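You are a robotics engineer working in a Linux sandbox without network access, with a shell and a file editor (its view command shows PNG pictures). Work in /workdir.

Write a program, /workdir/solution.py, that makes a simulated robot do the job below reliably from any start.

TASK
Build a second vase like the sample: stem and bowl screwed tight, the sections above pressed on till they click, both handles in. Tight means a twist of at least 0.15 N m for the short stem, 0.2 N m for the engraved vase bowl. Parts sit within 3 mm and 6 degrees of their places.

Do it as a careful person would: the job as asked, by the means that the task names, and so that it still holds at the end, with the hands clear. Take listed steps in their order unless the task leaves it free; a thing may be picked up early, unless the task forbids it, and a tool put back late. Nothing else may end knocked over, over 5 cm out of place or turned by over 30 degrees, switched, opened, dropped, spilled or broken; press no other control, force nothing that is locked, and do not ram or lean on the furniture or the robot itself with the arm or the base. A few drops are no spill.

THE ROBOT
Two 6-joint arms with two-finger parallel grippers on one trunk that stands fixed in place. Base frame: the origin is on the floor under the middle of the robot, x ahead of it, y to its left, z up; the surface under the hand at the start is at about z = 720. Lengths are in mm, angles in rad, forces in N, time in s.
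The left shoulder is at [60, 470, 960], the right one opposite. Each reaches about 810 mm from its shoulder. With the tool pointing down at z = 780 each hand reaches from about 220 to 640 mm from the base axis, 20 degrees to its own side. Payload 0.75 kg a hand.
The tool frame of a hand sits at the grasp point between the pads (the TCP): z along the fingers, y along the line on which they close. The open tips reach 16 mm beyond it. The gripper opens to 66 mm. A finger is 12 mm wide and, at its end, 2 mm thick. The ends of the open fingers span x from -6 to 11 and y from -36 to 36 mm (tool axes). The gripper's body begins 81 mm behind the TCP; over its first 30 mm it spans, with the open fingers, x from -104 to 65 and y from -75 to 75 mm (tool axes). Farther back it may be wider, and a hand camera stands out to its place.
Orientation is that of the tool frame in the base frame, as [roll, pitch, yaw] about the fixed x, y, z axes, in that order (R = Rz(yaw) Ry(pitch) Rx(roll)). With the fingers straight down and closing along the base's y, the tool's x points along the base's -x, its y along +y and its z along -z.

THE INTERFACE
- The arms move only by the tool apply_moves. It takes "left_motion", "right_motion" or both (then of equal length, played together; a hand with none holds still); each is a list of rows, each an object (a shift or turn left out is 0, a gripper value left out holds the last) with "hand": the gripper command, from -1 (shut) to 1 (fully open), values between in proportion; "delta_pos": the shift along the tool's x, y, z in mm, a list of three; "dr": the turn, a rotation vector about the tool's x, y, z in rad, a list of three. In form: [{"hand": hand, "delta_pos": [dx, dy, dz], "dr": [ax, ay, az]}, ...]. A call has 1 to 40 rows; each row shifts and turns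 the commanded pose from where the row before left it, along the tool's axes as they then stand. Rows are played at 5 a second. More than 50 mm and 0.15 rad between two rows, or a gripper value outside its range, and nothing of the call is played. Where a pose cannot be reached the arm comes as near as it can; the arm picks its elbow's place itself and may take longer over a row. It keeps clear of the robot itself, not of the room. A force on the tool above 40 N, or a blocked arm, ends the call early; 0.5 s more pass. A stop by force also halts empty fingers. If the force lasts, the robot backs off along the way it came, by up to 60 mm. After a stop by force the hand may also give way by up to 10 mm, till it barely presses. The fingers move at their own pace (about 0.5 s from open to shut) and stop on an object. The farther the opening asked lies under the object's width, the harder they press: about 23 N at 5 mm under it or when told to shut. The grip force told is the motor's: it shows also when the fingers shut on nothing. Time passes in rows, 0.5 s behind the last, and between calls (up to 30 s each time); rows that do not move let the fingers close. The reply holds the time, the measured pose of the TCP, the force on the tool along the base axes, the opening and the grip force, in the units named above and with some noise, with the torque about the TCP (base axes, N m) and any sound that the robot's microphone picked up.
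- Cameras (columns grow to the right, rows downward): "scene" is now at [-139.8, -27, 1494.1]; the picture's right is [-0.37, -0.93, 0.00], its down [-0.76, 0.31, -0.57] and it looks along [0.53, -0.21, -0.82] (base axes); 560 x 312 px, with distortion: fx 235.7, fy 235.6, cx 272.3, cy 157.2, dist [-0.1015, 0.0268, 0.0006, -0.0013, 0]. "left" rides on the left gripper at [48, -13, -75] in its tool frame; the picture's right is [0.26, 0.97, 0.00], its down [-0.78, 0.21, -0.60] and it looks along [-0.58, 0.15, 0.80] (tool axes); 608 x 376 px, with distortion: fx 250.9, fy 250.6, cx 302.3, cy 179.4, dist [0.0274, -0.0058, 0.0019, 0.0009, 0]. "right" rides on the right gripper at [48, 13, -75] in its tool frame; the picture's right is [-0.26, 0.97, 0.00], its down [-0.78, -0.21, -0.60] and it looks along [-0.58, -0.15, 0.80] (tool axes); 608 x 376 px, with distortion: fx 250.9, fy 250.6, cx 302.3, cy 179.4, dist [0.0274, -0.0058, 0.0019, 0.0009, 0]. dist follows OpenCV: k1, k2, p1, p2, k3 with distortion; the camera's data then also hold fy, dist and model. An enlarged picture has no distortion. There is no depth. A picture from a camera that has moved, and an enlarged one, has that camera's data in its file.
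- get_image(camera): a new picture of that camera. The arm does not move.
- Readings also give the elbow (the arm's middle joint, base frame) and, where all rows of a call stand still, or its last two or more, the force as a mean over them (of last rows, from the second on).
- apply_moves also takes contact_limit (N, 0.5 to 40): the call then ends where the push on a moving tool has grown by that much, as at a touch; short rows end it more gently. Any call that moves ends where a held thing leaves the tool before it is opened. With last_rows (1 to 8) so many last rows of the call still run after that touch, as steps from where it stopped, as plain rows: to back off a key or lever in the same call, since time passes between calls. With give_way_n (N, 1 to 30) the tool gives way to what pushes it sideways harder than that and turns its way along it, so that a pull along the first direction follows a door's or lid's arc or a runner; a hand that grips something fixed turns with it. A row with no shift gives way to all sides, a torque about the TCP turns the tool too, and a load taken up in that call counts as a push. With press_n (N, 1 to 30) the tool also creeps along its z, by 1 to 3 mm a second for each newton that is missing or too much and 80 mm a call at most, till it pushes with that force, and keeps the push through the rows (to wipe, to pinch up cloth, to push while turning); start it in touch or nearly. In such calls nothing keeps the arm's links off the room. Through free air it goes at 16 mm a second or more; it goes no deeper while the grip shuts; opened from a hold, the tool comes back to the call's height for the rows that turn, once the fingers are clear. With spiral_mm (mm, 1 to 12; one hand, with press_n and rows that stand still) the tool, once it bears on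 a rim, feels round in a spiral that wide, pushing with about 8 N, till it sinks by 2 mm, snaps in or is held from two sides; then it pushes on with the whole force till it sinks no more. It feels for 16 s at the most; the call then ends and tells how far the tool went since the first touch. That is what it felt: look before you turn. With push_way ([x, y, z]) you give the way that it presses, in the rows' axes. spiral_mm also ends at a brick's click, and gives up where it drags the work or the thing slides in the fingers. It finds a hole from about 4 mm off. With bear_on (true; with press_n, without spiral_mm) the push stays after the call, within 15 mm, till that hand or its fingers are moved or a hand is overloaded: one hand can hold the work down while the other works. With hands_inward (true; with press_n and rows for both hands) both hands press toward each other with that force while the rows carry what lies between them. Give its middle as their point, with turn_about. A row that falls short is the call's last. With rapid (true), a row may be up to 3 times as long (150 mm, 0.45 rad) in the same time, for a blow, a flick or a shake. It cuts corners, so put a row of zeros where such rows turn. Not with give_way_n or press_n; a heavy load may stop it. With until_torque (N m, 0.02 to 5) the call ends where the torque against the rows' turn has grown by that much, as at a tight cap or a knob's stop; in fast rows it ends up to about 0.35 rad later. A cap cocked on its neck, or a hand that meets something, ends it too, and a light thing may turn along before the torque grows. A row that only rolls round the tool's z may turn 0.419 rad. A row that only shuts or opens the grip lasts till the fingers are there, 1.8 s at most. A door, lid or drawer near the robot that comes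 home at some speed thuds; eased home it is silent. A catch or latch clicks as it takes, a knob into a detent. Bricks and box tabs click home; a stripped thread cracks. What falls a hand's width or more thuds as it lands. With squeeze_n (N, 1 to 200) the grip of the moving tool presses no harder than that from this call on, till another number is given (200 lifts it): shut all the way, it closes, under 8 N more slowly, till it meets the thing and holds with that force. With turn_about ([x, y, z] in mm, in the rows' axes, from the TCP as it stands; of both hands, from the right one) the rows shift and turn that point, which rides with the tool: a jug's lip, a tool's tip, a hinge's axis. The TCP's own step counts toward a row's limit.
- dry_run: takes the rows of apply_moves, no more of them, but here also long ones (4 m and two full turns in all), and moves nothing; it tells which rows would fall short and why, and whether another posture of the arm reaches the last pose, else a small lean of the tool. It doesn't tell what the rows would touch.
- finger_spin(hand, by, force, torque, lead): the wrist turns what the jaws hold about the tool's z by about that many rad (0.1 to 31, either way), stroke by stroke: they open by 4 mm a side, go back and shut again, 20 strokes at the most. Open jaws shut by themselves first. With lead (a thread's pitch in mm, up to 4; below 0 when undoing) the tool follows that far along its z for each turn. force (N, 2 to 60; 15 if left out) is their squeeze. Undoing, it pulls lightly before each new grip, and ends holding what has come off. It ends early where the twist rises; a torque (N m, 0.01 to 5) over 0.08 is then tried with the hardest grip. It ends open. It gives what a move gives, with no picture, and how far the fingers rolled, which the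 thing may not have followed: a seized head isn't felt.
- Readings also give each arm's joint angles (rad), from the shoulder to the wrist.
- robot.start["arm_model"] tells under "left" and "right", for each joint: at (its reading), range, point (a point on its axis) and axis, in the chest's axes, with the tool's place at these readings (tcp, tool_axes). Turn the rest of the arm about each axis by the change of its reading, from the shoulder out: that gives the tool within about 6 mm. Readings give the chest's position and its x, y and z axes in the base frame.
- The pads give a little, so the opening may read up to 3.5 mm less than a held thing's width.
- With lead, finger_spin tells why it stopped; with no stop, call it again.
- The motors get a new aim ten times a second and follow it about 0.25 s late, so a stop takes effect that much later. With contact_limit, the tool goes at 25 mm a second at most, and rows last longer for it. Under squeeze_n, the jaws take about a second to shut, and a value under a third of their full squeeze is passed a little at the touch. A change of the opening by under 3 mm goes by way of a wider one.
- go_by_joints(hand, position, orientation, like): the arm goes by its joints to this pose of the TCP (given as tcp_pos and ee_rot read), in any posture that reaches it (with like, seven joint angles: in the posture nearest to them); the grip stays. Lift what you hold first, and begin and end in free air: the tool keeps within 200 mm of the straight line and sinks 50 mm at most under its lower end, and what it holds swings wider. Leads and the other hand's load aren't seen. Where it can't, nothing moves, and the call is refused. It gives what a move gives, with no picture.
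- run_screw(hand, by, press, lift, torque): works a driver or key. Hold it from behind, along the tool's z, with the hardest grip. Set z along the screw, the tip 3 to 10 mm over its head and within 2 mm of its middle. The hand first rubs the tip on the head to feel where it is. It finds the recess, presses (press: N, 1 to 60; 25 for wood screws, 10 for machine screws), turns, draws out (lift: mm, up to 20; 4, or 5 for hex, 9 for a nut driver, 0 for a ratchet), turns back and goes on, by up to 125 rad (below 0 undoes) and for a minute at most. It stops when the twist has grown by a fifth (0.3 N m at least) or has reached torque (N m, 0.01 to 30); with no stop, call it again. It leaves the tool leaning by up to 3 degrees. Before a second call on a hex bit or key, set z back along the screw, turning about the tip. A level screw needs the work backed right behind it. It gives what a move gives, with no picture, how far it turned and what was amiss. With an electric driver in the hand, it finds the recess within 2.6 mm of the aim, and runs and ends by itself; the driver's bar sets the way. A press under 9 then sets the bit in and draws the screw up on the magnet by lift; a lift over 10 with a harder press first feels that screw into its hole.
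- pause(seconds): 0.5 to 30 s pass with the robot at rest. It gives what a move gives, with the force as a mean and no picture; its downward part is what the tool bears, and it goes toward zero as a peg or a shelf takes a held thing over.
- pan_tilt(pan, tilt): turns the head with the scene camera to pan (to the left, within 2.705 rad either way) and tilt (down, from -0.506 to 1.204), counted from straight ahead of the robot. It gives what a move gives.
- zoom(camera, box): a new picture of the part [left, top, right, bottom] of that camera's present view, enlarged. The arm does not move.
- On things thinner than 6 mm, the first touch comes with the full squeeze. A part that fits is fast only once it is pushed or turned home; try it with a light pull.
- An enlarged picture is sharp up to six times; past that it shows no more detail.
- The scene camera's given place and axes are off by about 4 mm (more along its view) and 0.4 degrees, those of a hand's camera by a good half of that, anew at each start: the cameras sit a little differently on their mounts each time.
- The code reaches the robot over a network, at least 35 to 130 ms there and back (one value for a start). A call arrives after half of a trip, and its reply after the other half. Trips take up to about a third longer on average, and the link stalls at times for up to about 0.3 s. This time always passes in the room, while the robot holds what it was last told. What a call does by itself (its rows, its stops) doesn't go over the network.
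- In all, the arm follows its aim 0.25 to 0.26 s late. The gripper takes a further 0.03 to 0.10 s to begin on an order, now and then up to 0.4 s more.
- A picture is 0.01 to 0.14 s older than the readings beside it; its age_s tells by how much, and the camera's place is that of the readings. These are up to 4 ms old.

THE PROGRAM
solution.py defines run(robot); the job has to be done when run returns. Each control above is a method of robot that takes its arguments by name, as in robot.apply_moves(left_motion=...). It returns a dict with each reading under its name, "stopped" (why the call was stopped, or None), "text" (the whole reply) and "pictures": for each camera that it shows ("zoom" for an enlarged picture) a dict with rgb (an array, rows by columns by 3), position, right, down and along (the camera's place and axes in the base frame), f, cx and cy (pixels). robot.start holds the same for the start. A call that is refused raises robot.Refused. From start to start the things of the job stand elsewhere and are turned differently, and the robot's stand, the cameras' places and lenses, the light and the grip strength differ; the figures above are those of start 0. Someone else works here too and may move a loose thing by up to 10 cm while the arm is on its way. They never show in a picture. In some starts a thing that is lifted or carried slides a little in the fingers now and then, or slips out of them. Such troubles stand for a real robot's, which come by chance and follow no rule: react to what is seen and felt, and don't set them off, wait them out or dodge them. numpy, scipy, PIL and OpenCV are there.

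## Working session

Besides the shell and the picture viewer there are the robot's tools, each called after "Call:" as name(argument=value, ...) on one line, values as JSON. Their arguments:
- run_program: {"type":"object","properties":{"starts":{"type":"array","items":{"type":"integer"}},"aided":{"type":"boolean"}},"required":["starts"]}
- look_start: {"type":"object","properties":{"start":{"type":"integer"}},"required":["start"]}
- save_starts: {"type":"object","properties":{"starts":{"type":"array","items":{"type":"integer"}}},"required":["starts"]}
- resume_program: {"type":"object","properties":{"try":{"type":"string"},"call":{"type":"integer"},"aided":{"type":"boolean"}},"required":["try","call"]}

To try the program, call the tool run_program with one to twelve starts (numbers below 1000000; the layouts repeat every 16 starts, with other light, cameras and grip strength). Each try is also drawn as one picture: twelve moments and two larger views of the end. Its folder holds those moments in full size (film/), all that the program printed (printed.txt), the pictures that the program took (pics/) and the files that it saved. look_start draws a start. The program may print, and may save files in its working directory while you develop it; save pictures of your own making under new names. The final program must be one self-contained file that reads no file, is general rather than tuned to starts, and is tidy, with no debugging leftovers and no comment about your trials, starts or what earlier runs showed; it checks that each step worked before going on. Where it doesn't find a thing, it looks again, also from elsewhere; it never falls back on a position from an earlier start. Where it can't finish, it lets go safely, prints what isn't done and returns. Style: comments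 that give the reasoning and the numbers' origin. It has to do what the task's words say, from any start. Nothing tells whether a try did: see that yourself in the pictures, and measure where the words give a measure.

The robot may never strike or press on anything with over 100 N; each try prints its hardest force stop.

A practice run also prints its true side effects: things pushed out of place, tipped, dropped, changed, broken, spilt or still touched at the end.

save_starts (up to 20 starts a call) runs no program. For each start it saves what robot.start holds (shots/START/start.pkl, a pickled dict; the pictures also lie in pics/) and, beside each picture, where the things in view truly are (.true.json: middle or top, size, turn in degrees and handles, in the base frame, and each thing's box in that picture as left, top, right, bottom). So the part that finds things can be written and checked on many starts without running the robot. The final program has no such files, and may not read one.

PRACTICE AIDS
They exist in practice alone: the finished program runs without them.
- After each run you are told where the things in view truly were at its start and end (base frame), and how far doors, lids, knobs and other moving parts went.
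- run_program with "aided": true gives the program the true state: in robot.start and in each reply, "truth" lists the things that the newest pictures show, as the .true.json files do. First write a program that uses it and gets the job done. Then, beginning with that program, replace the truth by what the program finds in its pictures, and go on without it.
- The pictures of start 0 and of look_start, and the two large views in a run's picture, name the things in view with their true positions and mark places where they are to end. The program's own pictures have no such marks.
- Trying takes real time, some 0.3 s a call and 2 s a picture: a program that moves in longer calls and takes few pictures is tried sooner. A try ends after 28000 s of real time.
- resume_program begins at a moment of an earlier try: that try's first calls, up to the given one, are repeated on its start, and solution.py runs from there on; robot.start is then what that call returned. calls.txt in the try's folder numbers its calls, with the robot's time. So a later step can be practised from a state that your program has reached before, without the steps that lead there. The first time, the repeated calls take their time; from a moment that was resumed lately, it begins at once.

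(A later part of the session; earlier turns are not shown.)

```bash
cd /workdir; cat src/c_*.py src/d_*.py
```

```text
# ---------------------------------------------------------------- the kit
# Profiles (radius, height in mm) were fitted to enlarged pictures of each part, to about 0.15 mm.
# The seat heights add up to the sample's 288 mm.

def turned(colour, seat, *profile, more=(), pillars=(), fold=0, faint=None):
    profile = np.reshape(profile, (-1, 2))
    return Shape(colour, [Lathe(profile, faint), *more], [(0, 0, *profile.max(0)), *pillars], seat, fold)


def fluted_rim():
    angle = np.linspace(0, 2 * math.pi, 240, endpoint=False)
    radius = 26.6 + 2.2 * np.cos(8 * angle)
    points = np.c_[radius * np.cos(angle), radius * np.sin(angle), np.full(240, 44.4)]
    return Wire(points, np.roll(points, -1, axis=0) - np.roll(points, 1, axis=0), True)


LUG = vec(31, 0, 28)        # the mouth of a handle's socket on the shoulder
LUGS = [solid for x in (LUG[0], -LUG[0]) for solid in (box((x - 7, x + 7), (-6.6, 6.6), (12, 28)), square(x, 3.45, 28))]

SHAPES = {
    'foot': turned('brass', 22.0, 0, 0, 32.9, 0, 33.1, 4, 26.7, 8.4, 20.3, 13, 16.6, 16.2, 14.3, 18.6, 13, 22.05,
                   3.67, 22.05, 3.67, 42.3, 3.1, 43.1, 0, 43.1),
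    'bead': turned('black', 10.0, 4.44, 0, 15.3, 0, 17.7, 1.55, 18.5, 5, 17.7, 8.45, 15.3, 10, 4.44, 10),
    'stem': turned('brass', 30.0, 4.9, 0, 11.9, 0, 11.9, 3, 9.4, 6, 10.15, 7.35, 13.55, 11.15, 14.3, 14.9, 13.5, 18.9,
                   10.15, 22.6, 9.4, 24, 11.9, 26.9, 11.9, 29.95, 4.74, 29.95, 4.74, 38.6, 3.9, 39.9, 0, 39.9, 0, 12, 4, 12),
    'bowl': turned('brass', 50.0, 5.3, 0, 12.95, 0, 12.85, 6.1, 14.1, 9.85, 17.3, 15.4, 21.4, 21.3, 25.1, 28.7, 27.85, 37.1,
                   28.9, 42.3, 28.9, 50.1, 26.45, 50.1, 26.45, 55, 25.3, 56.1, 24.6, 56.1, 24.45, 50.7, 25, 45, 22.5, 29,
                   14.3, 20, 13, 14, 0, 14, 0, 10, 5, 10),
    'band': turned('copper', 16.0, 27.25, 0, 29.25, 0, 29.95, 1.6, 29.8, 3.8, 29.8, 12.3, 29.95, 14.2, 29.3, 16.05,
                   25.55, 16.05, 25.55, 21, 24.35, 22.05, 23.7, 22.05, 23.7, 15.1, 27.25, 12),
    'shoulder': turned('brass', 43.0, 26.5, 0, 29.15, 0, 29.15, 9, 28.6, 13.35, 25.45, 22.1, 20.7, 30.2, 15.75, 37.4, 14.05, 41.6,
                       13.6, 43.2, 10.55, 43.2, 10.55, 49, 9.6, 50.2, 8.75, 50.2, 8.7, 42.4, 12.8, 35.8, 23, 22, 26.5, 8,
                       more=LUGS, pillars=[(x, 0, 9.6, 28) for x in (LUG[0], -LUG[0])], fold=2),
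    'collar': turned('copper', 14.0, 11.3, 0, 13.9, 0, 15.6, 2.1, 15.95, 3.5, 16, 10.3, 15.35, 11.7, 13.05, 14.05,
                     9.5, 14.05, 9.5, 20, 8.55, 21.05, 7.7, 21.05, 7.7, 13.2, 11.3, 11.9),
    'neck': turned('black', 36.0, 10.3, 0, 12.9, 0, 12.35, 11.7, 11.45, 18, 10.9, 25.9, 10.9, 35.9, 8.2, 35.9, 8.2, 41.5,
                   7.1, 42.85, 6.35, 42.85, 6.35, 34.8, 7.7, 31.6, 10.3, 7),
    'knop': turned('brass', 22.0, 8.95, 0, 11.35, 0, 13.95, 3.35, 15.6, 8.9, 15.75, 12.2, 14.95, 16.1, 13.45, 19.5, 10.55, 22,
                   7.1, 22, 7.1, 27.6, 6.15, 28.9, 5.3, 28.9, 5.3, 21, 11, 16, 8.95, 7),
    'mouth': turned('brass', 45.0, 7.4, 0, 10.25, 0, 10.25, 11.1, 11.35, 19.1, 13.3, 26.9, 15.7, 32.55, 19.5, 38.5, 23, 44,
                    22, 44, 14.5, 33, 8.5, 18.2, 7.3, 7.1, more=[fluted_rim()], pillars=[(0, 0, 28.8, 45)], fold=8, faint=34),
}
ORDER = list(SHAPES)
SEATS = dict(zip(ORDER, np.cumsum([0] + [shape.seat for shape in SHAPES.values()])))    # each section's bottom on the vase

# A handle's frame is at the bottom of its square peg, with x toward its bow.
PEG = 12.0
HANDLE = Shape('brass', [Tube([0, 18.8, 2, 26, 9.1, 33.5, 16.5, 41.3, 18.4, 50.9, 18.8, 63.1, 12.5, 72.9, 5.2, 77.8, -3.4, 75.9,
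                               -6.1, 69.2, -3.7, 63.9, 1.4, 62.1], 3.95),
                         box((-5.05, 5.05), (-5.05, 5.05), (PEG, 18.7)), box((-3, 3), (-3, 3), (0, PEG))],
               [(-2, 0, 9, 82), (7, 0, 9, 82), (15, 0, 9, 78)])
SOCKETS = [frame(R=rot(UP * turn)) @ frame(LUG - UP * PEG) for turn in (0, math.pi)]     # in the shoulder's frame
BLOCK = Shape('wood', [box((-50, 50), (-25, 25), (0, 24))], [(x, y, 18, 24) for x in (-37, -12, 12, 37) for y in (-12, 12)],
              fold=2)
# Of the sample's sign only the sloping label is modelled.
SIGN = Shape('white', [Hull([(x, y, z + dz) for x, z in ((-15, 4), (12, 24)) for y in (-35, 35) for dz in (0, 0.3)])],
             [(0, y, 23, 27) for y in (-24, 0, 24)])
# The robot's own base plate, as far as it hides and overhangs the table (from dry runs and pictures).
PLATE_EDGE, PLATE_TOP = 186.0, 835.0
PLATE = Shape('black', [box((-200, PLATE_EDGE), (-600, 600), (600, PLATE_TOP), drawn=False)])

# What is to be found on the table, as lists of pieces.
KIT = {'sample': [(SHAPES[name], frame(UP * SEATS[name])) for name in ORDER]
       + [(HANDLE, frame(UP * SEATS['shoulder']) @ socket) for socket in SOCKETS],
       'block': [(BLOCK, np.eye(4))] + [(HANDLE, frame([x, 0, 24 - PEG], rot(-UP * math.pi / 2))) for x in (-28, 28)],
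       'sign': [(SIGN, np.eye(4))],
       **{name: [(shape, np.eye(4))] for name, shape in SHAPES.items()}}


def fingers(gap):
    """Both fingers in the tool frame, as fitted to pictures: a wedge at the tip, and a rough bound behind it."""
    tip = [(x, y, 16) for x in (-1.2, 8.7) for y in (-0.1, 1.5)]
    middle = [(x, y, -30) for x in (-18.2, 17.7) for y in (4.65, 22.2)]
    root = [(x, y, z) for x, z in ((-22, -62), (30, -55), (28, -40)) for y in (6, 28)]
    solids = []
    for side in (1, -1):
        place = lambda corners: (np.array(corners) + [0, gap / 2, 0]) * [1, side, 1]
        solids += [Hull(place(tip + middle), above=-22), Hull(place(middle + root), drawn=False)]
    return Shape('black', solids)


# ---------------------------------------------------------------- pictures

def likeness(rgb, colour, grey):
    """How much white-balanced colours look like a material, from 0 to 1. `grey` is the table's brightness."""
    r, g, b = rgb[..., 0], rgb[..., 1], rgb[..., 2]
    light = (r + g + b) / 3
    yellow, red = (g - b) / (light + 12), (r - g) / (light + 12)
    if colour == 'brass':
        return np.clip((yellow - 0.06) / 0.14, 0, 1) * np.clip((0.42 - red) / 0.2, 0, 1)
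    if colour == 'copper':
        return np.clip((red - 0.15) / 0.2, 0, 1)
    if colour == 'wood':
        return np.clip((red - 0.06) / 0.1, 0, 1) * np.clip((0.6 - red) / 0.15, 0, 1)
    level = (light / grey - 1.05) / 0.2 if colour == 'white' else (0.62 - light / grey) / 0.3
    return np.clip(level, 0, 1) * np.clip((0.25 - np.maximum(yellow, red)) / 0.12, 0, 1)


class View:
    """A picture and its camera. The pose has x to the right, y down and z along the view."""

    def __init__(self, picture, pose=None, table=(128, 128, 128)):
        axes = np.transpose([picture['right'], picture['down'], picture['along']])
        self.pose = frame(picture['position'], Rotation.from_matrix(axes).as_matrix()) if pose is None else pose
        self.focal = vec(picture['f'], picture.get('fy', picture['f']))
        self.middle = vec(picture['cx'], picture['cy'])
        self.dist = picture.get('dist')
        self.grey = float(np.mean(table))       # the grey table, as this camera shows it, sets the white balance
        self.rgb = np.float32(picture['rgb']) * np.float32(self.grey / np.array(table))
        self.size = vec(*self.rgb.shape[1::-1])
        self.fingers = []                       # of the camera's own hand, as bodies in the camera's frame
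        self.cache = {}

    @property
    def screens(self):
        """The parts of the robot that hide things in this picture."""
        return [Body(PLATE, np.eye(4))] + [Body(body.shape, self.pose @ body.pose) for body in self.fingers]

    @property
    def eye(self):
        return self.pose[:3, 3]

    def depth(self, P):
        return (np.asarray(P) - self.eye) @ self.pose[:3, 2]

    def project(self, P):
        local = (np.asarray(P) - self.eye) @ self.pose[:3, :3]
        xy = local[..., :2] / np.maximum(local[..., 2:], 1.0)
        if self.dist is not None:
            k1, k2, p1, p2, k3 = self.dist
            x, y = xy[..., 0], xy[..., 1]
            r2 = np.minimum(x * x + y * y, 2.5)
            gain = 1 + r2 * (k1 + r2 * (k2 + r2 * k3))
            xy = np.stack([x * gain + 2 * p1 * x * y + p2 * (r2 + 2 * x * x),
                           y * gain + p1 * (r2 + 2 * y * y) + 2 * p2 * x * y], -1)
        return xy * self.focal + self.middle

    def ground(self, uv, z):
        """The point at height z that a pixel shows."""
        xy = (uv - self.middle) / self.focal
        if self.dist is not None:
            xy = cv2.undistortPoints(xy.reshape(1, 1, 2), np.eye(3), np.array(self.dist, float)).ravel()
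        ray = self.pose[:3, :3] @ vec(*xy, 1)
        return self.eye + ray * (z - self.eye[2]) / min(ray[2], -0.05)

    def shows(self, P, border=0.0):
        uv = self.project(P)
        return (self.depth(P) > 15) & (uv > border).all(-1) & (uv < self.size - 1 - border).all(-1)

    def scale(self, P):
        """Pixels per millimetre at P."""
        return self.focal[0] / max(float(self.depth(P)), 20.0)

    def blurred(self, sigma):
        sigma = round(1.25 ** round(math.log(sigma, 1.25)), 2)
        if sigma not in self.cache:
            self.cache[sigma] = cv2.GaussianBlur(self.rgb, (0, 0), sigma)
        return self.cache[sigma]

    def like(self, colour, shrink=1):
        if (colour, shrink) not in self.cache:
            small = cv2.resize(self.rgb, None, fx=1 / shrink, fy=1 / shrink, interpolation=cv2.INTER_AREA)
            self.cache[colour, shrink] = cv2.GaussianBlur(likeness(small, colour, self.grey), (0, 0), 0.8)
        return self.cache[colour, shrink]


def sample(image, uv):
    uv = np.float32(uv)
    return cv2.remap(image, uv[..., 0], uv[..., 1], cv2.INTER_LINEAR, borderMode=cv2.BORDER_REPLICATE)


def spread(shift, turn):
    """The covariance of independent shifts (mm) and turns (rad)."""
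    return np.diag(np.maximum(np.r_[np.broadcast_to(shift, 3), np.broadcast_to(turn, 3)], 1e-5) ** 2.0)


class Mover:
    """Six unknowns of a fit: a shift of `centre` and a turn about it, with their spreads beforehand."""

    def __init__(self, centre, shift, turn):
        self.centre, self.cov = np.array(centre, float), spread(shift, turn)
        self.weight, self.x, self.motion = np.linalg.inv(self.cov), np.zeros(6), np.eye(4)

    def advance(self, step):
        self.x = np.r_[self.x[:3] + step[:3], rotvec(rot(step[3:]) @ rot(self.x[3:]))]
        self.motion = twist(self.x, self.centre)


def moved(pose, mover):
    return pose if mover is None else mover.motion @ pose


def hidden(P, eye, bodies):
    """Which of the points P some body hides from the eye."""
    result = np.zeros(len(P), bool)
    if len(P) == 0 or len(bodies) == 0:
        return result
    poses = np.array([moved(body.pose, body.mover) for body in bodies])
    centres = np.einsum('nij,nj->ni', poses[:, :3, :3], [body.shape.middle for body in bodies]) + poses[:, :3, 3] - eye
    rays = unit(P - eye)
    reach = np.array([body.shape.bound for body in bodies])
    crossed = (np.sum(centres ** 2, axis=1) - (rays @ centres.T) ** 2 < reach ** 2).any(0)
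    for k in np.flatnonzero(crossed):
        back = inverse(poses[k])
        start, end = apply(back, P), apply(back, eye)
        ray, length = unit(end - start), np.linalg.norm(end - start, axis=1)
        for solid in bodies[k].shape.solids:
            along = np.sum((solid.centre - start) * ray, axis=1)
            half = solid.bound ** 2 - np.sum((solid.centre - start) ** 2, axis=1) + along ** 2
            near, far = np.maximum(along - np.sqrt(np.abs(half)), 0.3), np.minimum(along + np.sqrt(np.abs(half)), length)
            i = np.flatnonzero((half > 0) & (far > near) & ~result)
            if len(i):
                t = near[i, None] + (far - near)[i, None] * np.linspace(0, 1, 40) ** 1.3
                result[i] = solid.inside(start[i, None] + ray[i, None] * t[..., None]).any(1)
    return result


class Outline:
    """The visible contour points of a body in a view, with their normals in the picture."""

    def __init__(self, view, body, scene, pixels=6.0, screened=True):
        pose, scene = moved(body.pose, body.mover), scene + view.screens * screened
        self.scale = view.scale(pose[:3, 3])
        self.spacing = max(pixels / self.scale, 1.0)
        eye = apply(inverse(pose), view.eye)
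        P, along, out, rim = merged([s.contour(eye, self.spacing) for s in body.shape.solids])
        P, along, out = apply(pose, P), along @ pose[:3, :3].T, out @ pose[:3, :3].T
        keep = view.shows(P, 3) & (np.linalg.norm(np.cross(along, unit(view.eye - P)), axis=1) > 0.2)
        keep[keep] = ~hidden(P[keep] + 0.45 * out[keep], view.eye, scene)
        self.P, along, out, self.rim = P[keep], along[keep], out[keep], rim[keep]
        self.uv = view.project(self.P)
        self.tangent = unit(view.project(self.P + 0.1 * along) - self.uv)
        normal = self.tangent[:, ::-1] * [1, -1]
        flip = np.sum(normal * (view.project(self.P + 0.1 * out) - self.uv), axis=1) < 0
        self.normal = np.where(flip[:, None], -normal, normal)
        # Where the outline runs across something of the same colour, the colour tells nothing.
        free = np.flatnonzero(self.rim)
        beyond = self.P[free] + out[free] + 150 * unit(self.P[free] + out[free] - view.eye)
        self.rim[free] = ~hidden(beyond, view.eye, [b for b in scene if b.shape.colour == body.shape.colour])
        self.colour = body.shape.colour

    def edges(self, view, reach):
        """For each point the offsets (pixels along the normal) and weights of the best edges within reach."""
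        step = max(reach / 14, 0.5)
        wide = max(step, 0.8)
        lag = int(round(wide / step))
        offsets = np.arange(-17 - lag, 18 + lag) * step
        line = self.uv[:, None] + self.normal[:, None] * offsets[:, None]
        rgb = np.mean([sample(view.blurred(0.7 * wide), line + self.tangent[:, None] * t) for t in (-2, 0, 2)], axis=0)
        change = rgb[:, 2 * lag:] - rgb[:, :-2 * lag]
        light = change.mean(-1)
        strength = np.sqrt(light ** 2 + 2 * np.sum((change - light[..., None]) ** 2, -1))
        offsets, rgb = offsets[lag:-lag], rgb[:, lag:-lag]
        a, b, c = strength[:, 2:-4], strength[:, 3:-3], strength[:, 4:-2]
        place = offsets[3:-3] + step * np.clip(0.5 * (a - c) / np.minimum(a - 2 * b + c, -1e-6), -0.5, 0.5)
        contrast = (b / (rgb[:, 3:-3].mean(-1) + 25)) ** 2
        weight = np.where((b >= a) & (b > c), contrast / (contrast + 0.08 ** 2), 0)
        like = likeness(rgb, self.colour, view.grey)
        inner, outer = like[:, :-6], like[:, 6:]
        weight *= np.where(self.rim[:, None], 0.15 + 0.25 * inner + 0.6 * np.clip(inner - outer, 0, 1), 0.4)
        best = np.argsort(-weight, axis=1)[:, :5]
        return np.take_along_axis(place, best, 1), np.take_along_axis(weight, best, 1)

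    def slopes(self, view, mover):
        """How far each point moves along its normal, in pixels, per unknown of the mover."""
        gradient = np.stack([np.sum((view.project(self.P + d) - self.uv) * self.normal, 1) for d in 0.1 * np.eye(3)], 1) / 0.1
        return np.c_[gradient, np.cross(self.P - mover.centre - mover.x[:3], gradient)]


def fit(views, bodies, reaches):
    """Moves the movers of bodies and cameras till the bodies' contours lie on the pictures' edges.

    views: (view, mover or None). reaches: how far (mm) edges are sought in each round.
    Returns for each body its number of contour points, and how many of them found an edge.
    """
    movers = list(dict.fromkeys(m for m in [b.mover for b in bodies] + [m for _, m in views] if m is not None))
    slot = {m: slice(6 * i, 6 * i + 6) for i, m in enumerate(movers)}
    prior = block_diag(*[m.weight for m in movers])
    poses, counts = [view.pose for view, _ in views], np.zeros((len(bodies), 2))
    for reach in reaches:
        terms = []
        for view, camera in views:
            for k, body in enumerate(bodies):
                outline = Outline(view, body, bodies) if body.drawn else None
                if outline is None or len(outline.P) == 0:
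                    continue
                pixels = max(reach * outline.scale, 2.5)
                J = np.zeros((len(outline.P), len(prior)))
                for mover, sign in ((body.mover, 1), (camera, -1)):
                    if mover is not None:
                        J[:, slot[mover]] += sign * outline.slopes(view, mover)
                ones = np.ones(len(J))
                # The shapes are good to about 0.12 mm; points closer than 3 mm err together.
                terms.append((J, *outline.edges(view, pixels), ones * pixels,
                              ones * math.hypot(0.35, 0.12 * outline.scale), ones * min(outline.spacing / 3, 1), ones * k))
        if not terms:
            return 0 * counts
        J, place, weight, pixels, noise, share, owner = merged(terms)
        before, step = np.concatenate([m.x for m in movers]), np.zeros(len(prior))
        for narrowing in (0.6, 0.45, 0.35, 0.25, 0.2, 0.15, 0.15):
            sigma = np.maximum(pixels * narrowing, 1.3 * noise)
            pull = weight * np.exp(-0.5 * ((place - (J @ step)[:, None]) / sigma[:, None]) ** 2)
            total = pull.sum(1)
            trust = share * total / (total + 0.1) / np.maximum(0.5 * sigma, noise) ** 2
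            aim = (pull * place).sum(1) / np.maximum(total, 1e-9)
            normal = J.T @ (J * trust[:, None]) + prior
            step = np.linalg.solve(normal, J.T @ (trust * aim) - prior @ before)
        cov = np.linalg.inv(normal)
        for m in movers:
            m.advance(step[slot[m]])
            m.cov = cov[slot[m], slot[m]]
        for (view, camera), pose in zip(views, poses):
            view.pose = moved(pose, camera)
        found = (weight * (np.abs(place - (J @ step)[:, None]) < 2 * noise[:, None] + 0.3)).max(1) > 0.12
        counts = np.c_[np.bincount(owner.astype(int), minlength=len(bodies)), np.bincount(owner.astype(int), found, len(bodies))]
    return counts


def share(counts):
    """The part of some bodies' contour points that found an edge; 0 if hardly any are in view."""
    points, found = np.reshape(counts, (-1, 2)).sum(0)
    return found / max(points, 25)


def best_shift(view, bodies, scene, reach):
    """The shift in the picture, up to `reach` pixels, that best puts the bodies' colours inside their outlines.

    Returns the shift and a score, which is near 1 where the colour ends all along the outline.
    """
    shrink = int(reach / 20) + 1
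    steps = np.arange(-int(reach / shrink), int(reach / shrink) + 1)
    shifts = np.stack(np.meshgrid(steps, steps), -1).reshape(-1, 2)
    score, count = np.zeros(len(shifts)), 0
    for body in bodies:
        outline = Outline(view, body, scene, 3 * shrink)
        uv, normal = (outline.uv[outline.rim] + 0.5) / shrink - 0.5, outline.normal[outline.rim]
        if len(uv):
            inner, outer = (sample(view.like(outline.colour, shrink), shifts[:, None] + uv + side * normal) for side in (-1.6, 1.6))
            score += np.sum(np.maximum(inner - outer, -0.2) + 0.15 * inner, axis=1)
            count += len(uv)
    score = score / max(count, 12) - 0.05 * np.sum(shifts ** 2, axis=1) * (shrink / max(reach, 1)) ** 2
    return shifts[score.argmax()] * shrink, score.max()


def drift(view, bodies, scene, P, reach):
    """How far (mm, up to `reach`, across the view) some bodies near P show from where they are thought to be."""
    shift, score = best_shift(view, bodies, scene, reach * view.scale(P))
    return view.pose[:3, :2] @ shift / view.scale(P) * (score > 0.2)


# ---------------------------------------------------------------- finding things on the table

def slide_onto(view, thing, others, reach):
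    """Slides a thing over the table, by up to `reach` mm, to where the view shows its colours. Returns the score."""
    bodies, P = thing.bodies(), thing.middle
    shift, score = best_shift(view, bodies, bodies + others, reach * view.scale(P))
    thing.pose = shifted(thing.pose, view.ground(view.project(P) + shift, P[2]) - P)
    return score


def exposure(view, thing, others):
    """The length of a thing's contour that a view shows, and what part that is of the length with nothing in the way."""
    bodies = thing.bodies()
    P = np.concatenate([Outline(view, body, bodies, max(4 * view.scale(thing.middle), 1), False).P for body in bodies])
    count = np.sum(~hidden(P, view.eye, others + view.screens))
    return 4 * count, count / max(len(P), 1)


def best_view(views, thing, others):
    return max(views, key=lambda view: view.scale(thing.middle) * exposure(view, thing, others)[0] ** 3)


def pin_down(view, thing, others):
    """Fits a thing that stands on the table to a view. Returns how well it matches there, from 0 to about 1."""
    mover = Mover(thing.middle, (4, 4, 1), (0.004, 0.004, 0.15))
    counts = fit([(view, None)], thing.bodies(mover) + others, (4, 2.5, 1.5, 1))
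    thing.pose = mover.motion @ thing.pose
    bodies = thing.bodies()
    return share(counts) * best_shift(view, bodies, bodies + others, 0)[1] * min(exposure(view, thing, others)[1] / 0.7, 1)


def enough(thing):
    """Right parts match by 0.5 to 0.9 and wrong ones by less; in a stack fewer edges show."""
    return 0.48 if len(thing.pieces) == 1 else 0.3


def spots(view, colour):
    """The pixels round which a view shows most of a colour."""
    mass = cv2.GaussianBlur(view.like(colour, 2), (0, 0), 3)
    peaks = (mass == cv2.dilate(mass, np.ones((13, 13)))) & (mass > 0.25)
    return cv2.connectedComponentsWithStats(np.uint8(peaks))[3][1:] * 2 + 0.5


def turns(fold, radius):
    """Turns about the vertical that move a point at that radius by 16 mm at most: a fit finds the rest."""
    count = int(2 * math.pi / fold * radius / 16) + 1 if fold else 1
    return [rot(UP * 2 * math.pi / max(fold, 1) * k / count) for k in range(count)]


def candidates(views, pieces, others, allowed):
    """Places where the views may show a thing, as (match, thing), each fitted in the view that shows it best."""
    trunk, handles = ([piece for piece in pieces if (piece[0] is HANDLE) == which] for which in (False, True))
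    # One piece's colour leads the search: copper if there is any, since little else has it.
    shape, place = next((piece for piece in trunk if piece[0].colour == 'copper'), trunk[0])
    seen = [(view, view.ground(uv, TABLE + place[2, 3] + shape.height / 2), norm(uv / view.size - 0.5))
            for view in views for uv in spots(view, shape.colour)]
    rough, tried, chosen = [], [], []
    for view, P, _ in sorted(seen, key=lambda spot: spot[2]):
        if allowed(P) and all(norm(P - Q) > 0.5 * shape.radius for Q in tried) \
                and not hidden(P[None] + UP * shape.height / 2, view.eye, others + view.screens)[0]:
            tried.append(P)
            for R in turns(shape.fold, shape.radius):
                thing = Thing(trunk, frame([*P[:2], TABLE], R))
                rough.append((slide_onto(view, thing, others, shape.radius + 8), thing))
    for score, thing in sorted(rough, key=lambda pair: -pair[0]):
        if score > 0.25 and len(chosen) < 4 and all(norm(thing.place - other.place) > 8 for other in chosen):
            chosen.append(Thing(pieces, thing.pose))
    for thing in chosen:
        view = best_view(views, thing, others)
        if handles:     # they settle the turn that the rest leaves open
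            options = [Thing(handles, thing.pose @ frame(R=R)) for R in (turns(1, 4) if shape.fold else turns(2, 70))]
            thing.pose = max(options, key=lambda o: best_shift(view, o.bodies(), others, 6 * view.scale(o.middle))[1]).pose
        yield pin_down(view, thing, others), thing


def overlap(a, b):
    """Whether two things would stand in each other."""
    first, second = (np.array(thing.posts()) for thing in (a, b))
    apart = np.linalg.norm(first[:, None, :2] - second[:, :2], axis=-1)
    return (apart < 0.7 * (first[:, None, 2] + second[:, 2])).any()


def search(views, wanted, known, allowed):
    """Finds the wanted things (name: pieces) in the views, beside the known ones. The best matches are given out first."""
    found = {}
    # The big things come first, so that their brass is not taken for loose parts.
    for names in [[name] for name in wanted if len(wanted[name]) > 1] + [[name for name in wanted if len(wanted[name]) == 1]]:
        others = [body for thing in [*known, *found.values()] for body in thing.bodies(drawn=False)]
        matches = [(*match, name) for name in names for match in candidates(views, wanted[name], others, allowed)]
        for match, thing, name in sorted(matches, key=lambda entry: -entry[0]):
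            if match > enough(thing) and name not in found \
                    and not any(overlap(thing, other) for other in [*known, *found.values()]):
                found[name] = thing
    return found
```

```bash
cd /workdir; cat src/e_*.py
```

```text
# ---------------------------------------------------------------- arms

JOINTS = [0, 1, 3, 4, 5, 6]     # the third of the seven readings is no joint
OPEN = 66.0
# A joint comes to rest at its command + SAG - PLAY after rising and at + SAG + PLAY after
# falling (rad; friction and gravity, measured with steps in free air). Every move refines both.
SAG = 0.001 * vec(0, 18, 9, -0.5, 0.5, 0)
PLAY = 0.001 * vec(5.5, 12.5, 7.5, 2.5, 2.5, 5.5)
SCATTER = 0.001 * vec(1.3, 1.5, 2.2, 2.5, 3.5, 3.0)     # of that rest, from move to move
STIFFNESS = 1000 * vec(43, 265, 227, 10, 37, 10.4)     # N mm per rad that a joint is held off its command
# Balls (centre in the tool frame, radius) that cover the hand: rail, housing, camera, wrist.
HAND_BALLS = np.array([(0, y, -106, 33) for y in (-52, -18, 18, 52)] + [
    (-78, 0, -108, 35), (-42, 0, -122, 25), (51, 0, -79, 25), (0, 0, -152, 35), (0, 0, -200, 42)], float)
# The same for one finger, with y counted outward from its pad.
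FINGER_BALLS = np.array([(3.5, 1, 11, 7), (2, 4, -1, 10), (-6, 9, -14, 10), (8, 9, -14, 10), (-9, 13, -30, 13), (9, 13, -30, 13),
                         (-9, 17, -54, 18), (17, 17, -52, 18)], float)
PAD, TIP = 3.5, 16.0            # the middle of the pads (tool x) and their tips (tool z)
SWEEP = vec(550, 550, 450, 200, 200, 110)       # how far each joint moves the hand, in mm per rad


class Trouble(Exception):
    """A step that went wrong."""


class Chain:
    """The kinematics of one arm, from the robot's own model."""

    def __init__(self, start, hand):
        model = start['arm_model'][hand]
        chest = frame(start['chest position'], Rotation.from_matrix(np.transpose(start['chest axes'])).as_matrix())
        self.at, self.range = np.array(model['at'])[JOINTS], np.array(model['range'])[JOINTS]
        self.points = apply(chest, np.array(model['point'])[JOINTS])
        self.axes = unit(np.array(model['axis'])[JOINTS] @ chest[:3, :3].T)
        self.tool = chest @ frame(model['tcp'], Rotation.from_matrix(np.transpose(model['tool_axes'])).as_matrix())
        self.shoulder = self.points[1]
        self.upper, self.fore = norm(self.points[2] - self.points[1]), norm(self.points[4] - self.points[2])
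        self.wrist = norm(self.tool[:3, 3] - self.points[4])

    def links(self, q):
        """The tool's pose and each joint's point and axis, for one posture or a stack of them."""
        q = np.asarray(q)
        turns = Rotation.from_rotvec(((q - self.at)[..., None] * self.axes).reshape(-1, 3)).as_matrix().reshape(*q.shape, 3, 3)
        R, t = np.broadcast_to(np.eye(3), q.shape[:-1] + (3, 3)), np.zeros(q.shape[:-1] + (3,))
        points, axes = np.empty(q.shape + (3,)), np.empty(q.shape + (3,))
        for i in range(6):
            points[..., i, :], axes[..., i, :] = R @ self.points[i] + t, R @ self.axes[i]
            R = R @ turns[..., i, :, :]
            t = points[..., i, :] - R @ self.points[i]
        T = np.zeros(q.shape[:-1] + (4, 4))
        T[..., :3, :3], T[..., :3, 3], T[..., 3, 3] = R, t, 1
        return T @ self.tool, points, axes

    def pose(self, q):
        return self.links(q)[0]

    def jacobian(self, q, point=None):
        T, points, axes = self.links(q)
        arms = (T[..., None, :3, 3] if point is None else point) - points
        return T, np.swapaxes(np.concatenate([np.cross(axes, arms), axes], -1), -1, -2)

    def solve(self, poses, guesses):
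        """The postures for a stack of poses, by Newton's method; NaN where it fails."""
        q, scale = np.array(guesses, float), vec(1, 1, 1, 200, 200, 200)
        busy = np.flatnonzero(np.isfinite(q).all(1))
        for _ in range(16):
            if len(busy) == 0:
                break
            now, J = self.jacobian(q[busy])
            error, J = difference(poses[busy], now) * scale, J * scale[:, None]
            step = np.linalg.solve(J.swapaxes(1, 2) @ J + 1e-3 * np.eye(6), J.swapaxes(1, 2) @ error[..., None])[..., 0]
            q[busy] += step * 0.5 / np.maximum(np.abs(step).max(1, keepdims=True), 0.5)
            busy = busy[np.abs(error).max(1) > 0.1]
        q[busy] = np.nan
        return q

    def guess(self, poses):
        """Elbow-up postures near a stack of poses; NaN beyond the arm's length."""
        wrist = poses[:, :3, 3] - self.wrist * poses[:, :3, 2] - self.shoulder
        stretch = np.linalg.norm(wrist, axis=1) / (self.upper + self.fore)
        half = np.arccos(np.minimum(stretch, 1))
        slope = np.arctan2(np.hypot(wrist[:, 0], wrist[:, 1]), wrist[:, 2])
        crank = 0.197       # the elbow sits 60 mm ahead of the 300 mm upper arm
        pitch = np.arctan2(np.sum(poses[:, :2, 2] * unit(wrist[:, :2]), 1), poses[:, 2, 2]) % (2 * math.pi)
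        q = np.c_[heading(wrist) * self.axes[0][2], slope - half - crank, 2 * half + crank, 0 * half, pitch - slope - half, 0 * half]
        across = np.einsum('nij,ni->nj', self.pose(q)[:, :3, :3], poses[:, :3, 0])
        q[:, 5] = heading(across) * np.sign(self.axes[5] @ self.tool[:3, 2])
        return np.where(stretch[:, None] < 0.997, q, np.nan)


def distance(balls, posts):
    """From each ball (centre, radius) to the nearest of the posts (x, y, radius, top); below 0 inside."""
    posts = np.reshape(posts, (-1, 4))
    side = np.hypot(balls[..., 0:1] - posts[:, 0], balls[..., 1:2] - posts[:, 1]) - posts[:, 2]
    above = balls[..., 2:3] - posts[:, 3]
    return np.where((side > 0) & (above > 0), np.hypot(side, above), np.maximum(side, above)).min(-1) - balls[..., 3]


class Arm:
    """One arm: its calibration, and moves that allow for its soft, sticky joints."""

    def __init__(self, cell, hand):
        self.cell, self.hand = cell, hand
        start = cell.robot.start
        self.chain = Chain(start, hand)
        self.offsets, self.base = np.zeros(6), np.zeros(3)      # true = read + offsets, then shifted by base
        self.sightings = []
        self.friction = np.c_[SAG, PLAY]
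        self.doubt = np.array([np.diag([sag, 0.2 * play]) ** 2 for sag, play in zip(0.001 + 0.25 * np.abs(SAG), PLAY)])
        self.held, self.hold, self.width = None, None, 0.0      # the Thing in the fingers, its pose in the tool frame, the gap
        self.way = None                                         # in which the big joints last went while settling
        self.take(start)
        self.aim, self.command = self.q.copy(), self.chain.pose(self.q)
        self.mount = self.first_mount = inverse(self.command) @ View(start['pictures'][hand]).pose

    def take(self, reply):
        def value(name):
            return reply[f'{self.hand}_{name}']
        read = frame(value('tcp_pos'), Rotation.from_euler('xyz', value('ee_rot')).as_matrix())
        # Joints are read in steps of 0.1 degree, the TCP to 0.1 mm: together they tell more than either.
        q = np.array(value('joint angles'))[JOINTS]
        T, J = self.chain.jacobian(q)
        weight = vec(0.15, 0.15, 0.15, 0.002, 0.002, 0.002) ** -2.0
        self.q = q + np.linalg.solve(J.T @ (J * weight[:, None]) + np.eye(6) / 0.0006 ** 2, J.T @ (weight * difference(read, T)))
        self.gap, self.force, self.torque = value('finger_gap'), np.array(value('wrist_force')), np.array(value('ft_torque'))
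        if self.held is not None:
            self.held.pose = self.tool @ self.hold

    # -- where the tool truly is

    def tool_at(self, q):
        return frame(self.base) @ self.chain.pose(np.asarray(q) + self.offsets)

    @property
    def tool(self):
        return self.tool_at(self.q)

    def postures(self, poses, near=None, loosely=False):
        """The joint readings that put the tool truly at the poses; NaN if out of reach or near a singular posture.

        Plans keep a reserve, which the corrections on the spot (loosely) may use up.
        """
        stack = frame(-self.base) @ np.reshape(poses, (-1, 4, 4))
        q = self.chain.solve(stack, self.chain.guess(stack) if near is None else [near + self.offsets] * len(stack)) - self.offsets
        reserve = 0.04 if loosely else 0.14
        low = np.maximum(self.chain.range[:, 0], [-3.1, -3.1, 0.22 + reserve, -1.6, 0.16, -3.1]) + reserve
        high = np.minimum(self.chain.range[:, 1], [3.1, 3.1, 2.7, 1.6, 3.1, 3.1]) - reserve
        return np.where(((q > low) & (q < high)).all(1, keepdims=True), q, np.nan).reshape(*np.shape(poses)[:-2], 6)

    def reach(self, poses, near=None):
        """The postures for poses that the arm is about to take."""
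        q = self.postures(poses, near, loosely=True)
        if np.isnan(q).any():
            raise Trouble(f'the {self.hand} arm cannot reach its place')
        return q

    def learn(self):
        """Fits joint offsets, base and mount to the sightings: (posture, the hand camera's true pose, its covariance)."""
        prior = np.diag(vec(0.02, 0.02, 0.03, 0.06, 0.06, 0.08, 6, 6, 4, 0.5, 0.5, 0.4, 0.003, 0.003, 0.003) ** -2.0)
        x = np.r_[self.offsets, self.base, difference(self.mount, self.first_mount)]
        for _ in range(4):
            normal, right = prior.copy(), -prior @ x
            for q, seen, cov in self.sightings:
                tool = self.chain.pose(q + x[:6])
                expected = tool @ twist(x[9:], self.first_mount[:3, 3]) @ self.first_mount
                J = np.c_[self.chain.jacobian(q + x[:6], expected[:3, 3])[1], np.eye(6)[:, :3], np.kron(np.eye(2), tool[:3, :3])]
                error = difference(seen, shifted(expected, x[6:9]))
                weight = np.linalg.inv(2 * cov + spread(0.7, 0.002))
                weight /= max(1.0, error @ weight @ error / 20) if len(self.sightings) > 2 else 1.0
                normal += J.T @ weight @ J
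                right += J.T @ weight @ error
            x = x + np.linalg.solve(normal, right)
        self.offsets, self.base = x[:6], x[6:9]
        self.mount = twist(x[9:], self.first_mount[:3, 3]) @ self.first_mount

    # -- keeping clear

    def balls(self, q, gap=None):
        """Balls (..., n, centre and radius) that cover the fingers, the hand, what it holds and the forearm."""
        gap = self.gap if gap is None else gap
        balls = [(FINGER_BALLS + [0, gap / 2, 0, 0]) * [1, side, 1, 1] for side in (1, -1)] + [HAND_BALLS]
        if self.held is not None:
            balls += [np.c_[apply(self.hold @ place, shape.balls[:, :3]), shape.balls[:, 3]] for shape, place in self.held.pieces]
        balls = np.vstack(balls)
        T, points, _ = self.chain.links(np.asarray(q) + self.offsets)
        part = vec(0.2, 0.36, 0.55, 0.78, 1.0)[:, None]
        centres = np.concatenate([balls[:, :3] @ np.swapaxes(T[..., :3, :3], -1, -2) + T[..., None, :3, 3],
                                  points[..., 4:5, :] * (1 - part) + points[..., 2:3, :] * part], -2) + self.base
        radii = np.broadcast_to(np.r_[balls[:, 3], 52, 50, 35, 35, 50][:, None], centres.shape[:-1] + (1,))
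        return np.concatenate([centres, radii], -1)

    def room(self, q, posts, gap=None, low=False):
        """The least distance to the posts and to the cell's floor; if `low`, only the hand's body keeps off the table."""
        balls = self.balls(q, gap)
        bottoms, first = balls[..., 2] - balls[..., 3], 2 * len(FINGER_BALLS)
        height = bottoms[..., first:first + len(HAND_BALLS)] - TABLE - 6 if low else bottoms - self.cell.floor
        return np.minimum(distance(balls, posts).min(-1), height.min(-1))

    def apart(self, q, others):
        """The least distance to the other arm in its postures, less 15 mm for the doubt in both."""
        own, far = self.balls(q)[..., None, :], self.other.balls(others, OPEN).reshape(-1, 4)
        return (np.linalg.norm(own[..., :3] - far[:, :3], axis=-1) - own[..., 3] - far[:, 3]).min((-1, -2)) - 15

    def clearance(self, q, posts):
        return np.minimum(self.room(q, posts), self.apart(q, self.other.q))

    @property
    def other(self):
        return self.cell.arms['left' if self.hand == 'right' else 'right']

    def between(self, a, b, step=12.0):
        """Postures from a (left out) to b, straight in the joints and about `step` mm apart."""
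        sweep = np.abs(b - a) @ SWEEP
        count = int(0.7 * sweep / step) + 1
        return a + (b - a) * (np.arange(1, count + 1) / count)[:, None]

    def route(self, goal, posts):
        """Postures that lead to the goal, well clear of everything; None if there is no way."""
        ends = self.clearance(np.array([self.q, goal]), posts)

        def free(a, b, margin):
            path = self.between(a, b, 20.0)
            # Near its two ends a route may be as close to things as those ends are.
            away = [np.abs(path - end) @ SWEEP for end in (self.q, goal)]
            need = np.minimum(margin, np.minimum(ends[0] - 2 + 0.12 * away[0], ends[1] - 2 + 0.12 * away[1]))
            return (self.clearance(path, posts) > need).all()

        random = np.random.default_rng(0)
        for margin in (35.0, 22.0):
            if free(self.q, goal, margin):
                return [goal]
            vias = []
            for _ in range(260):
                # Vias lie round the direct way, mostly raised or drawn in toward the shoulder.
                via = self.q + (goal - self.q) * np.clip(random.uniform(-0.3, 1.3) + random.normal(0, 0.3, 6), 0, 1)
                via += random.uniform(0, 1) * (vec(0, -0.5, 0.3, 0, 0.1, 0) + random.normal(0, 1, 6) * vec(0.2, 0.3, 0.4, 0, 0.3, 0.3))
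                if (via > self.chain.range[:, 0] + 0.1).all() and (via < self.chain.range[:, 1] - 0.1).all() \
                        and via[4] > 0.3 and 0.4 < via[2] < 2.6 and self.tool_at(via)[2, 2] < -0.6:
                    vias.append(via)
            vias.sort(key=lambda v: norm(v - self.q) + norm(v - goal))
            first, last = [], []
            for via in vias:
                if self.clearance(via, posts) < margin:
                    continue
                leaves, arrives = free(self.q, via, margin), free(via, goal, margin)
                if leaves and arrives:
                    return [via, goal]
                if leaves or arrives:
                    (first if leaves else last).append(via)
            for a, b in sorted(((a, b) for a in first[:14] for b in last[:14]), key=lambda pair: norm(pair[0] - pair[1])):
                if free(a, b, margin):
                    return [a, b, goal]
        return None

    # -- moving

    def play(self, poses, opening=None, **options):
        """Plays commanded poses as rows. The robot rounds rows to 0.1 mm and 0.01 degree, so they are rounded here."""
        rows = []
        for k, T in enumerate(poses):
            D = inverse(self.command) @ T
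            shift, turn = D[:3, 3].round(1), np.radians(np.degrees(rotvec(D[:3, :3])).round(2))
            self.command = self.command @ frame(shift, rot(turn))
            rows.append({'delta_pos': shift.tolist(), 'dr': turn.tolist()})
            if (len(poses) - 1 - k) % 4 == 0:
                aim = self.chain.solve(self.command[None], [self.aim])[0]
                self.aim = np.where(np.isnan(aim), self.aim, aim)
        if opening is not None:
            rows[0]['hand'] = float(np.clip(2 * opening / OPEN - 1, -1, 1))
        for i in range(0, len(rows), 40):
            reply = self.cell.call('apply_moves', **{self.hand + '_motion': rows[i:i + 40]}, **options)
            lost = self.held is not None and self.gap < 0.6 * self.width
            if lost:
                self.held = None
            if reply['stopped'] or 'short by' in reply['text']:
                self.resync()
                raise Trouble(f"the {self.hand} arm stopped: {reply['stopped'] or 'out of reach'}")
            if lost:
                raise Trouble(f'the {self.hand} hand lost its load')

    def shift(self, by, step=2.0):
        """Shifts the tool without turning the command: such rows scatter by 0.3 mm, rows that turn by 1 mm."""
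        joints = np.linalg.solve(self.chain.jacobian(self.q + self.offsets)[1], np.r_[by, 0, 0, 0])
        by, count = self.chain.jacobian(self.q)[1][:3] @ joints, int(norm(by) / step) + 1
        self.play([shifted(self.command, by * k / count) for k in range(1, count + 1)])

    def send(self, aims, **options):
        """Plays commanded postures, split where a row would be too long."""
        poses, self.way = [self.command], None
        for before, aim in zip([self.aim] + list(aims), aims):
            D = inverse(poses[-1]) @ self.chain.pose(aim)
            count = int(max(norm(D[:3, 3]) / 42, norm(rotvec(D[:3, :3])) / 0.135)) + 1
            poses += list(self.chain.pose(before + (aim - before) * (np.arange(1, count + 1) / count)[:, None]))
        self.play(poses[1:], **options)

    def follow(self, path, **options):
        """Takes the joints along a path of readings; each command leads its joint by the friction."""
        path = np.vstack([self.q, path])
        sag, play = self.friction.T
        slack, aims, run = np.clip(self.q - self.aim, sag - play, sag + play), [], np.zeros(6)
        for before, q in zip(path, path[1:]):
            way = np.sign(q - before) * (np.abs(q - before) > 1e-4)
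            run = np.where(way * run < 0, 0, run) + way * np.abs(q - before)
            wanted = np.where(way != 0, sag - way * play, slack)
            if np.abs(wanted - slack).max() > 0.008:    # take up the play first, so that all joints start together
                aims.append(before - wanted)
            slack = wanted
            aims.append(q - slack)
        self.send(aims + aims[-1:], **options)
        self.note_friction(run, norm((path[-1] - path[0])[1:3]))

    def note_friction(self, run, distance):
        """A Kalman step for sag and play of each joint that has just run one way."""
        self.doubt[:, 0, 0] += (0.6 * SAG * distance) ** 2 + 0.0004 ** 2
        for joint in np.flatnonzero(np.abs(run) > 0.005):
            row, doubt = vec(1, -np.sign(run[joint])), self.doubt[joint]
            gain = doubt @ row / (row @ doubt @ row + SCATTER[joint] ** 2)
            surprise = self.q[joint] - self.aim[joint] - row @ self.friction[joint]
            self.friction[joint] += gain * np.clip(surprise, -0.012, 0.012)
            self.doubt[joint] -= np.outer(gain, row @ doubt)

    def resync(self):
        """Sets the command anew where the arm stands: no reading tells it after a call that ended early."""
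        T = self.chain.pose(self.q - self.friction[:, 0])
        position, angles = T[:3, 3].round(1), Rotation.from_matrix(T[:3, :3]).as_euler('xyz').round(3)
        self.command = frame(position, Rotation.from_euler('xyz', angles).as_matrix())
        self.aim, self.way = self.q - self.friction[:, 0], None
        with contextlib.suppress(self.cell.robot.Refused):
            self.cell.call('go_by_joints', hand=self.hand, position=position.tolist(), orientation=angles.tolist(),
                           like=np.insert(self.q, 2, 0).tolist())

    def travel(self, goal, posts, **options):
        """Goes round the posts to a posture. False if there is no way."""
        route = self.route(goal, posts)
        if route is None:
            return False
        path = [self.q]
        for via in route:
            leg = self.between(path[-1], via, 22.0 if self.held is not None else 34.0)
            ease = np.linspace(0, 1, len(leg) + 3)[1:]
            path += list(path[-1] + (via - path[-1]) * (0.5 * ease + 0.5 * np.sin(ease * math.pi / 2) ** 2)[:, None])
        self.follow(path[1:], **options)
        return True

    def glide(self, T, step=8.0, **options):
        """Goes straight to the pose T, by about `step` mm a row."""
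        start = self.tool
        way = difference(T, start)
        count = int(max(norm(way[:3]), 150 * norm(way[3:])) / step) + 1
        self.follow(self.reach([twist(way * k / count, start[:3, 3]) @ start for k in range(1, count + 1)], self.q), **options)

    def rise(self, by, step=8.0):
        self.glide(shifted(self.tool, UP * by), step)

    def settle(self, T, point=(0, 0, 0), within=0.6):
        """Brings a point of the tool (tool frame) over its place at the pose T, ready to go on straight down.

        The joints come in from the side on which they will go on, so that no play is left to take up.
        """
        q = self.reach(T, self.q)
        J = self.chain.jacobian(q + self.offsets)[1]
        joints = np.linalg.inv(J)[:3, :3]       # of the three big joints, per mm of shift
        for _ in range(4):
            if self.way is None or not self.creep(apply(T, point), point, within, joints):
                way = np.sign(joints @ -UP) * [0, 1, 1] + [1, 0, 0]
                lead = way * vec(0.005, 0.007, 0.014)
                lead = np.r_[lead, np.linalg.solve(J[3:, 3:], -J[3:, :3] @ lead)]
                self.follow([q - 1.7 * lead, q - lead])
                self.shift(0.55 * (apply(T, point) - apply(self.tool, point)), 4.0)
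                self.way = way
            else:
                return

    def creep(self, goal, point, within, joints):
        """Takes the point to the goal in small steps, give or take 2 mm of height. False if the arm has to back up.

        Each step slips by about 0.5 mm more or less than told. Shoulder and elbow only go on the way they came,
        which costs height; the first joint may turn back through its play.
        """
        for _ in range(7):
            error = goal - apply(self.tool, point)
            if error[2] > 1.2:
                return False
            if norm(error[:2]) < within and error[2] > -2.5:
                return True
            aside = 0.8 * error * [1, 1, 0]
            sink = max(*(-(joints @ aside) / (joints @ -UP))[1:], -0.8 * error[2] - 1.2)
            if sink + error[2] > 1.2 or norm(aside) > 5:
                return False
            turn = (joints @ aside)[0]
            if turn * self.way[0] < -0.0005:
                self.way[0] *= -1
                aside += np.linalg.solve(joints, vec(self.way[0] * 1.7 * self.friction[0, 1], 0, 0))
            self.shift(aside - UP * sink, 4.0)
        return False

    def lower(self, by, stride):
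        """Shifts straight down from a settled pose, `stride` mm to a call, and checks that nothing is in the way."""
        start, force, told = self.tool[2, 3], self.force[2], 0.0
        for _ in range(int(by / stride) + 3):
            left = by - (start - self.tool[2, 3])
            if left < 0.6:
                return
            told += min(stride, 0.9 * left)
            self.shift(-UP * min(stride, 0.9 * left), stride / 4)
            lag = told - (start - self.tool[2, 3])      # up to 4 mm in free air; each mm more takes about 2 N
            if lag > 9 or lag > 3.5 and self.force[2] > force + 5 and by - (start - self.tool[2, 3]) > 2:
                raise Trouble(f'something is in the way of the {self.hand} hand')

    def touch_down(self):
        """Shifts down till the hand lags 3 mm behind, which takes about 6 N: its load stands."""
        start = self.tool[2, 3]
        for k in range(1, 8):
            self.shift(-UP * 2.5)
            if 2.5 * k - (start - self.tool[2, 3]) > 3:
                return
        raise Trouble(f'the {self.hand} hand does not meet the table')

    def close_on(self, thing, width):
        """Shuts the fingers on a thing and checks that they stopped at its width."""
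        self.play([self.command] * 4, 0)
        if not 0.6 * width < self.gap < width + 4.5:
            raise Trouble(f'the fingers stopped at {self.gap:.0f} mm instead of {width:.0f}')
        self.held, self.width = thing, self.gap
        self.carry(thing.pose)

    def carry(self, pose):
        """Notes the pose at which the load is now."""
        self.held.pose, self.hold = pose, inverse(self.tool) @ pose

    def let_go(self, opening):
        self.held = None
        self.play([self.command] * 4, min(opening, OPEN))

    def press(self, force, rows=2):
        """Presses down with what the hand holds, by commanding the soft joints beyond where they stand.

        Friction swallows about 5 N of the force.
        """
        J = self.chain.jacobian(self.q + self.offsets, self.held.place - self.base)[1]
        aim = self.q - self.friction[:, 0] - J[2] * force / STIFFNESS
        self.send([self.aim + (aim - self.aim) * min(k / rows, 1) for k in range(1, rows + 2)])

    def roll(self, angle):
        count = int(abs(angle) / 0.4) + 1
        self.play([self.command @ frame(R=rot([0, 0, angle * k / count])) for k in range(1, count + 1)])

    def orbit(self, angle, sink=0.0):
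        """Turns the hand about the line between the middles of its pads, while it sinks by so many mm."""
        count = int(abs(angle) / 0.14) + 1
        self.play([shifted(self.command @ twist(vec(0, 0, 0, 0, 0, angle * k / count), vec(PAD, 0, 0)), -UP * sink * k / count)
                   for k in range(1, count + 1)])
```

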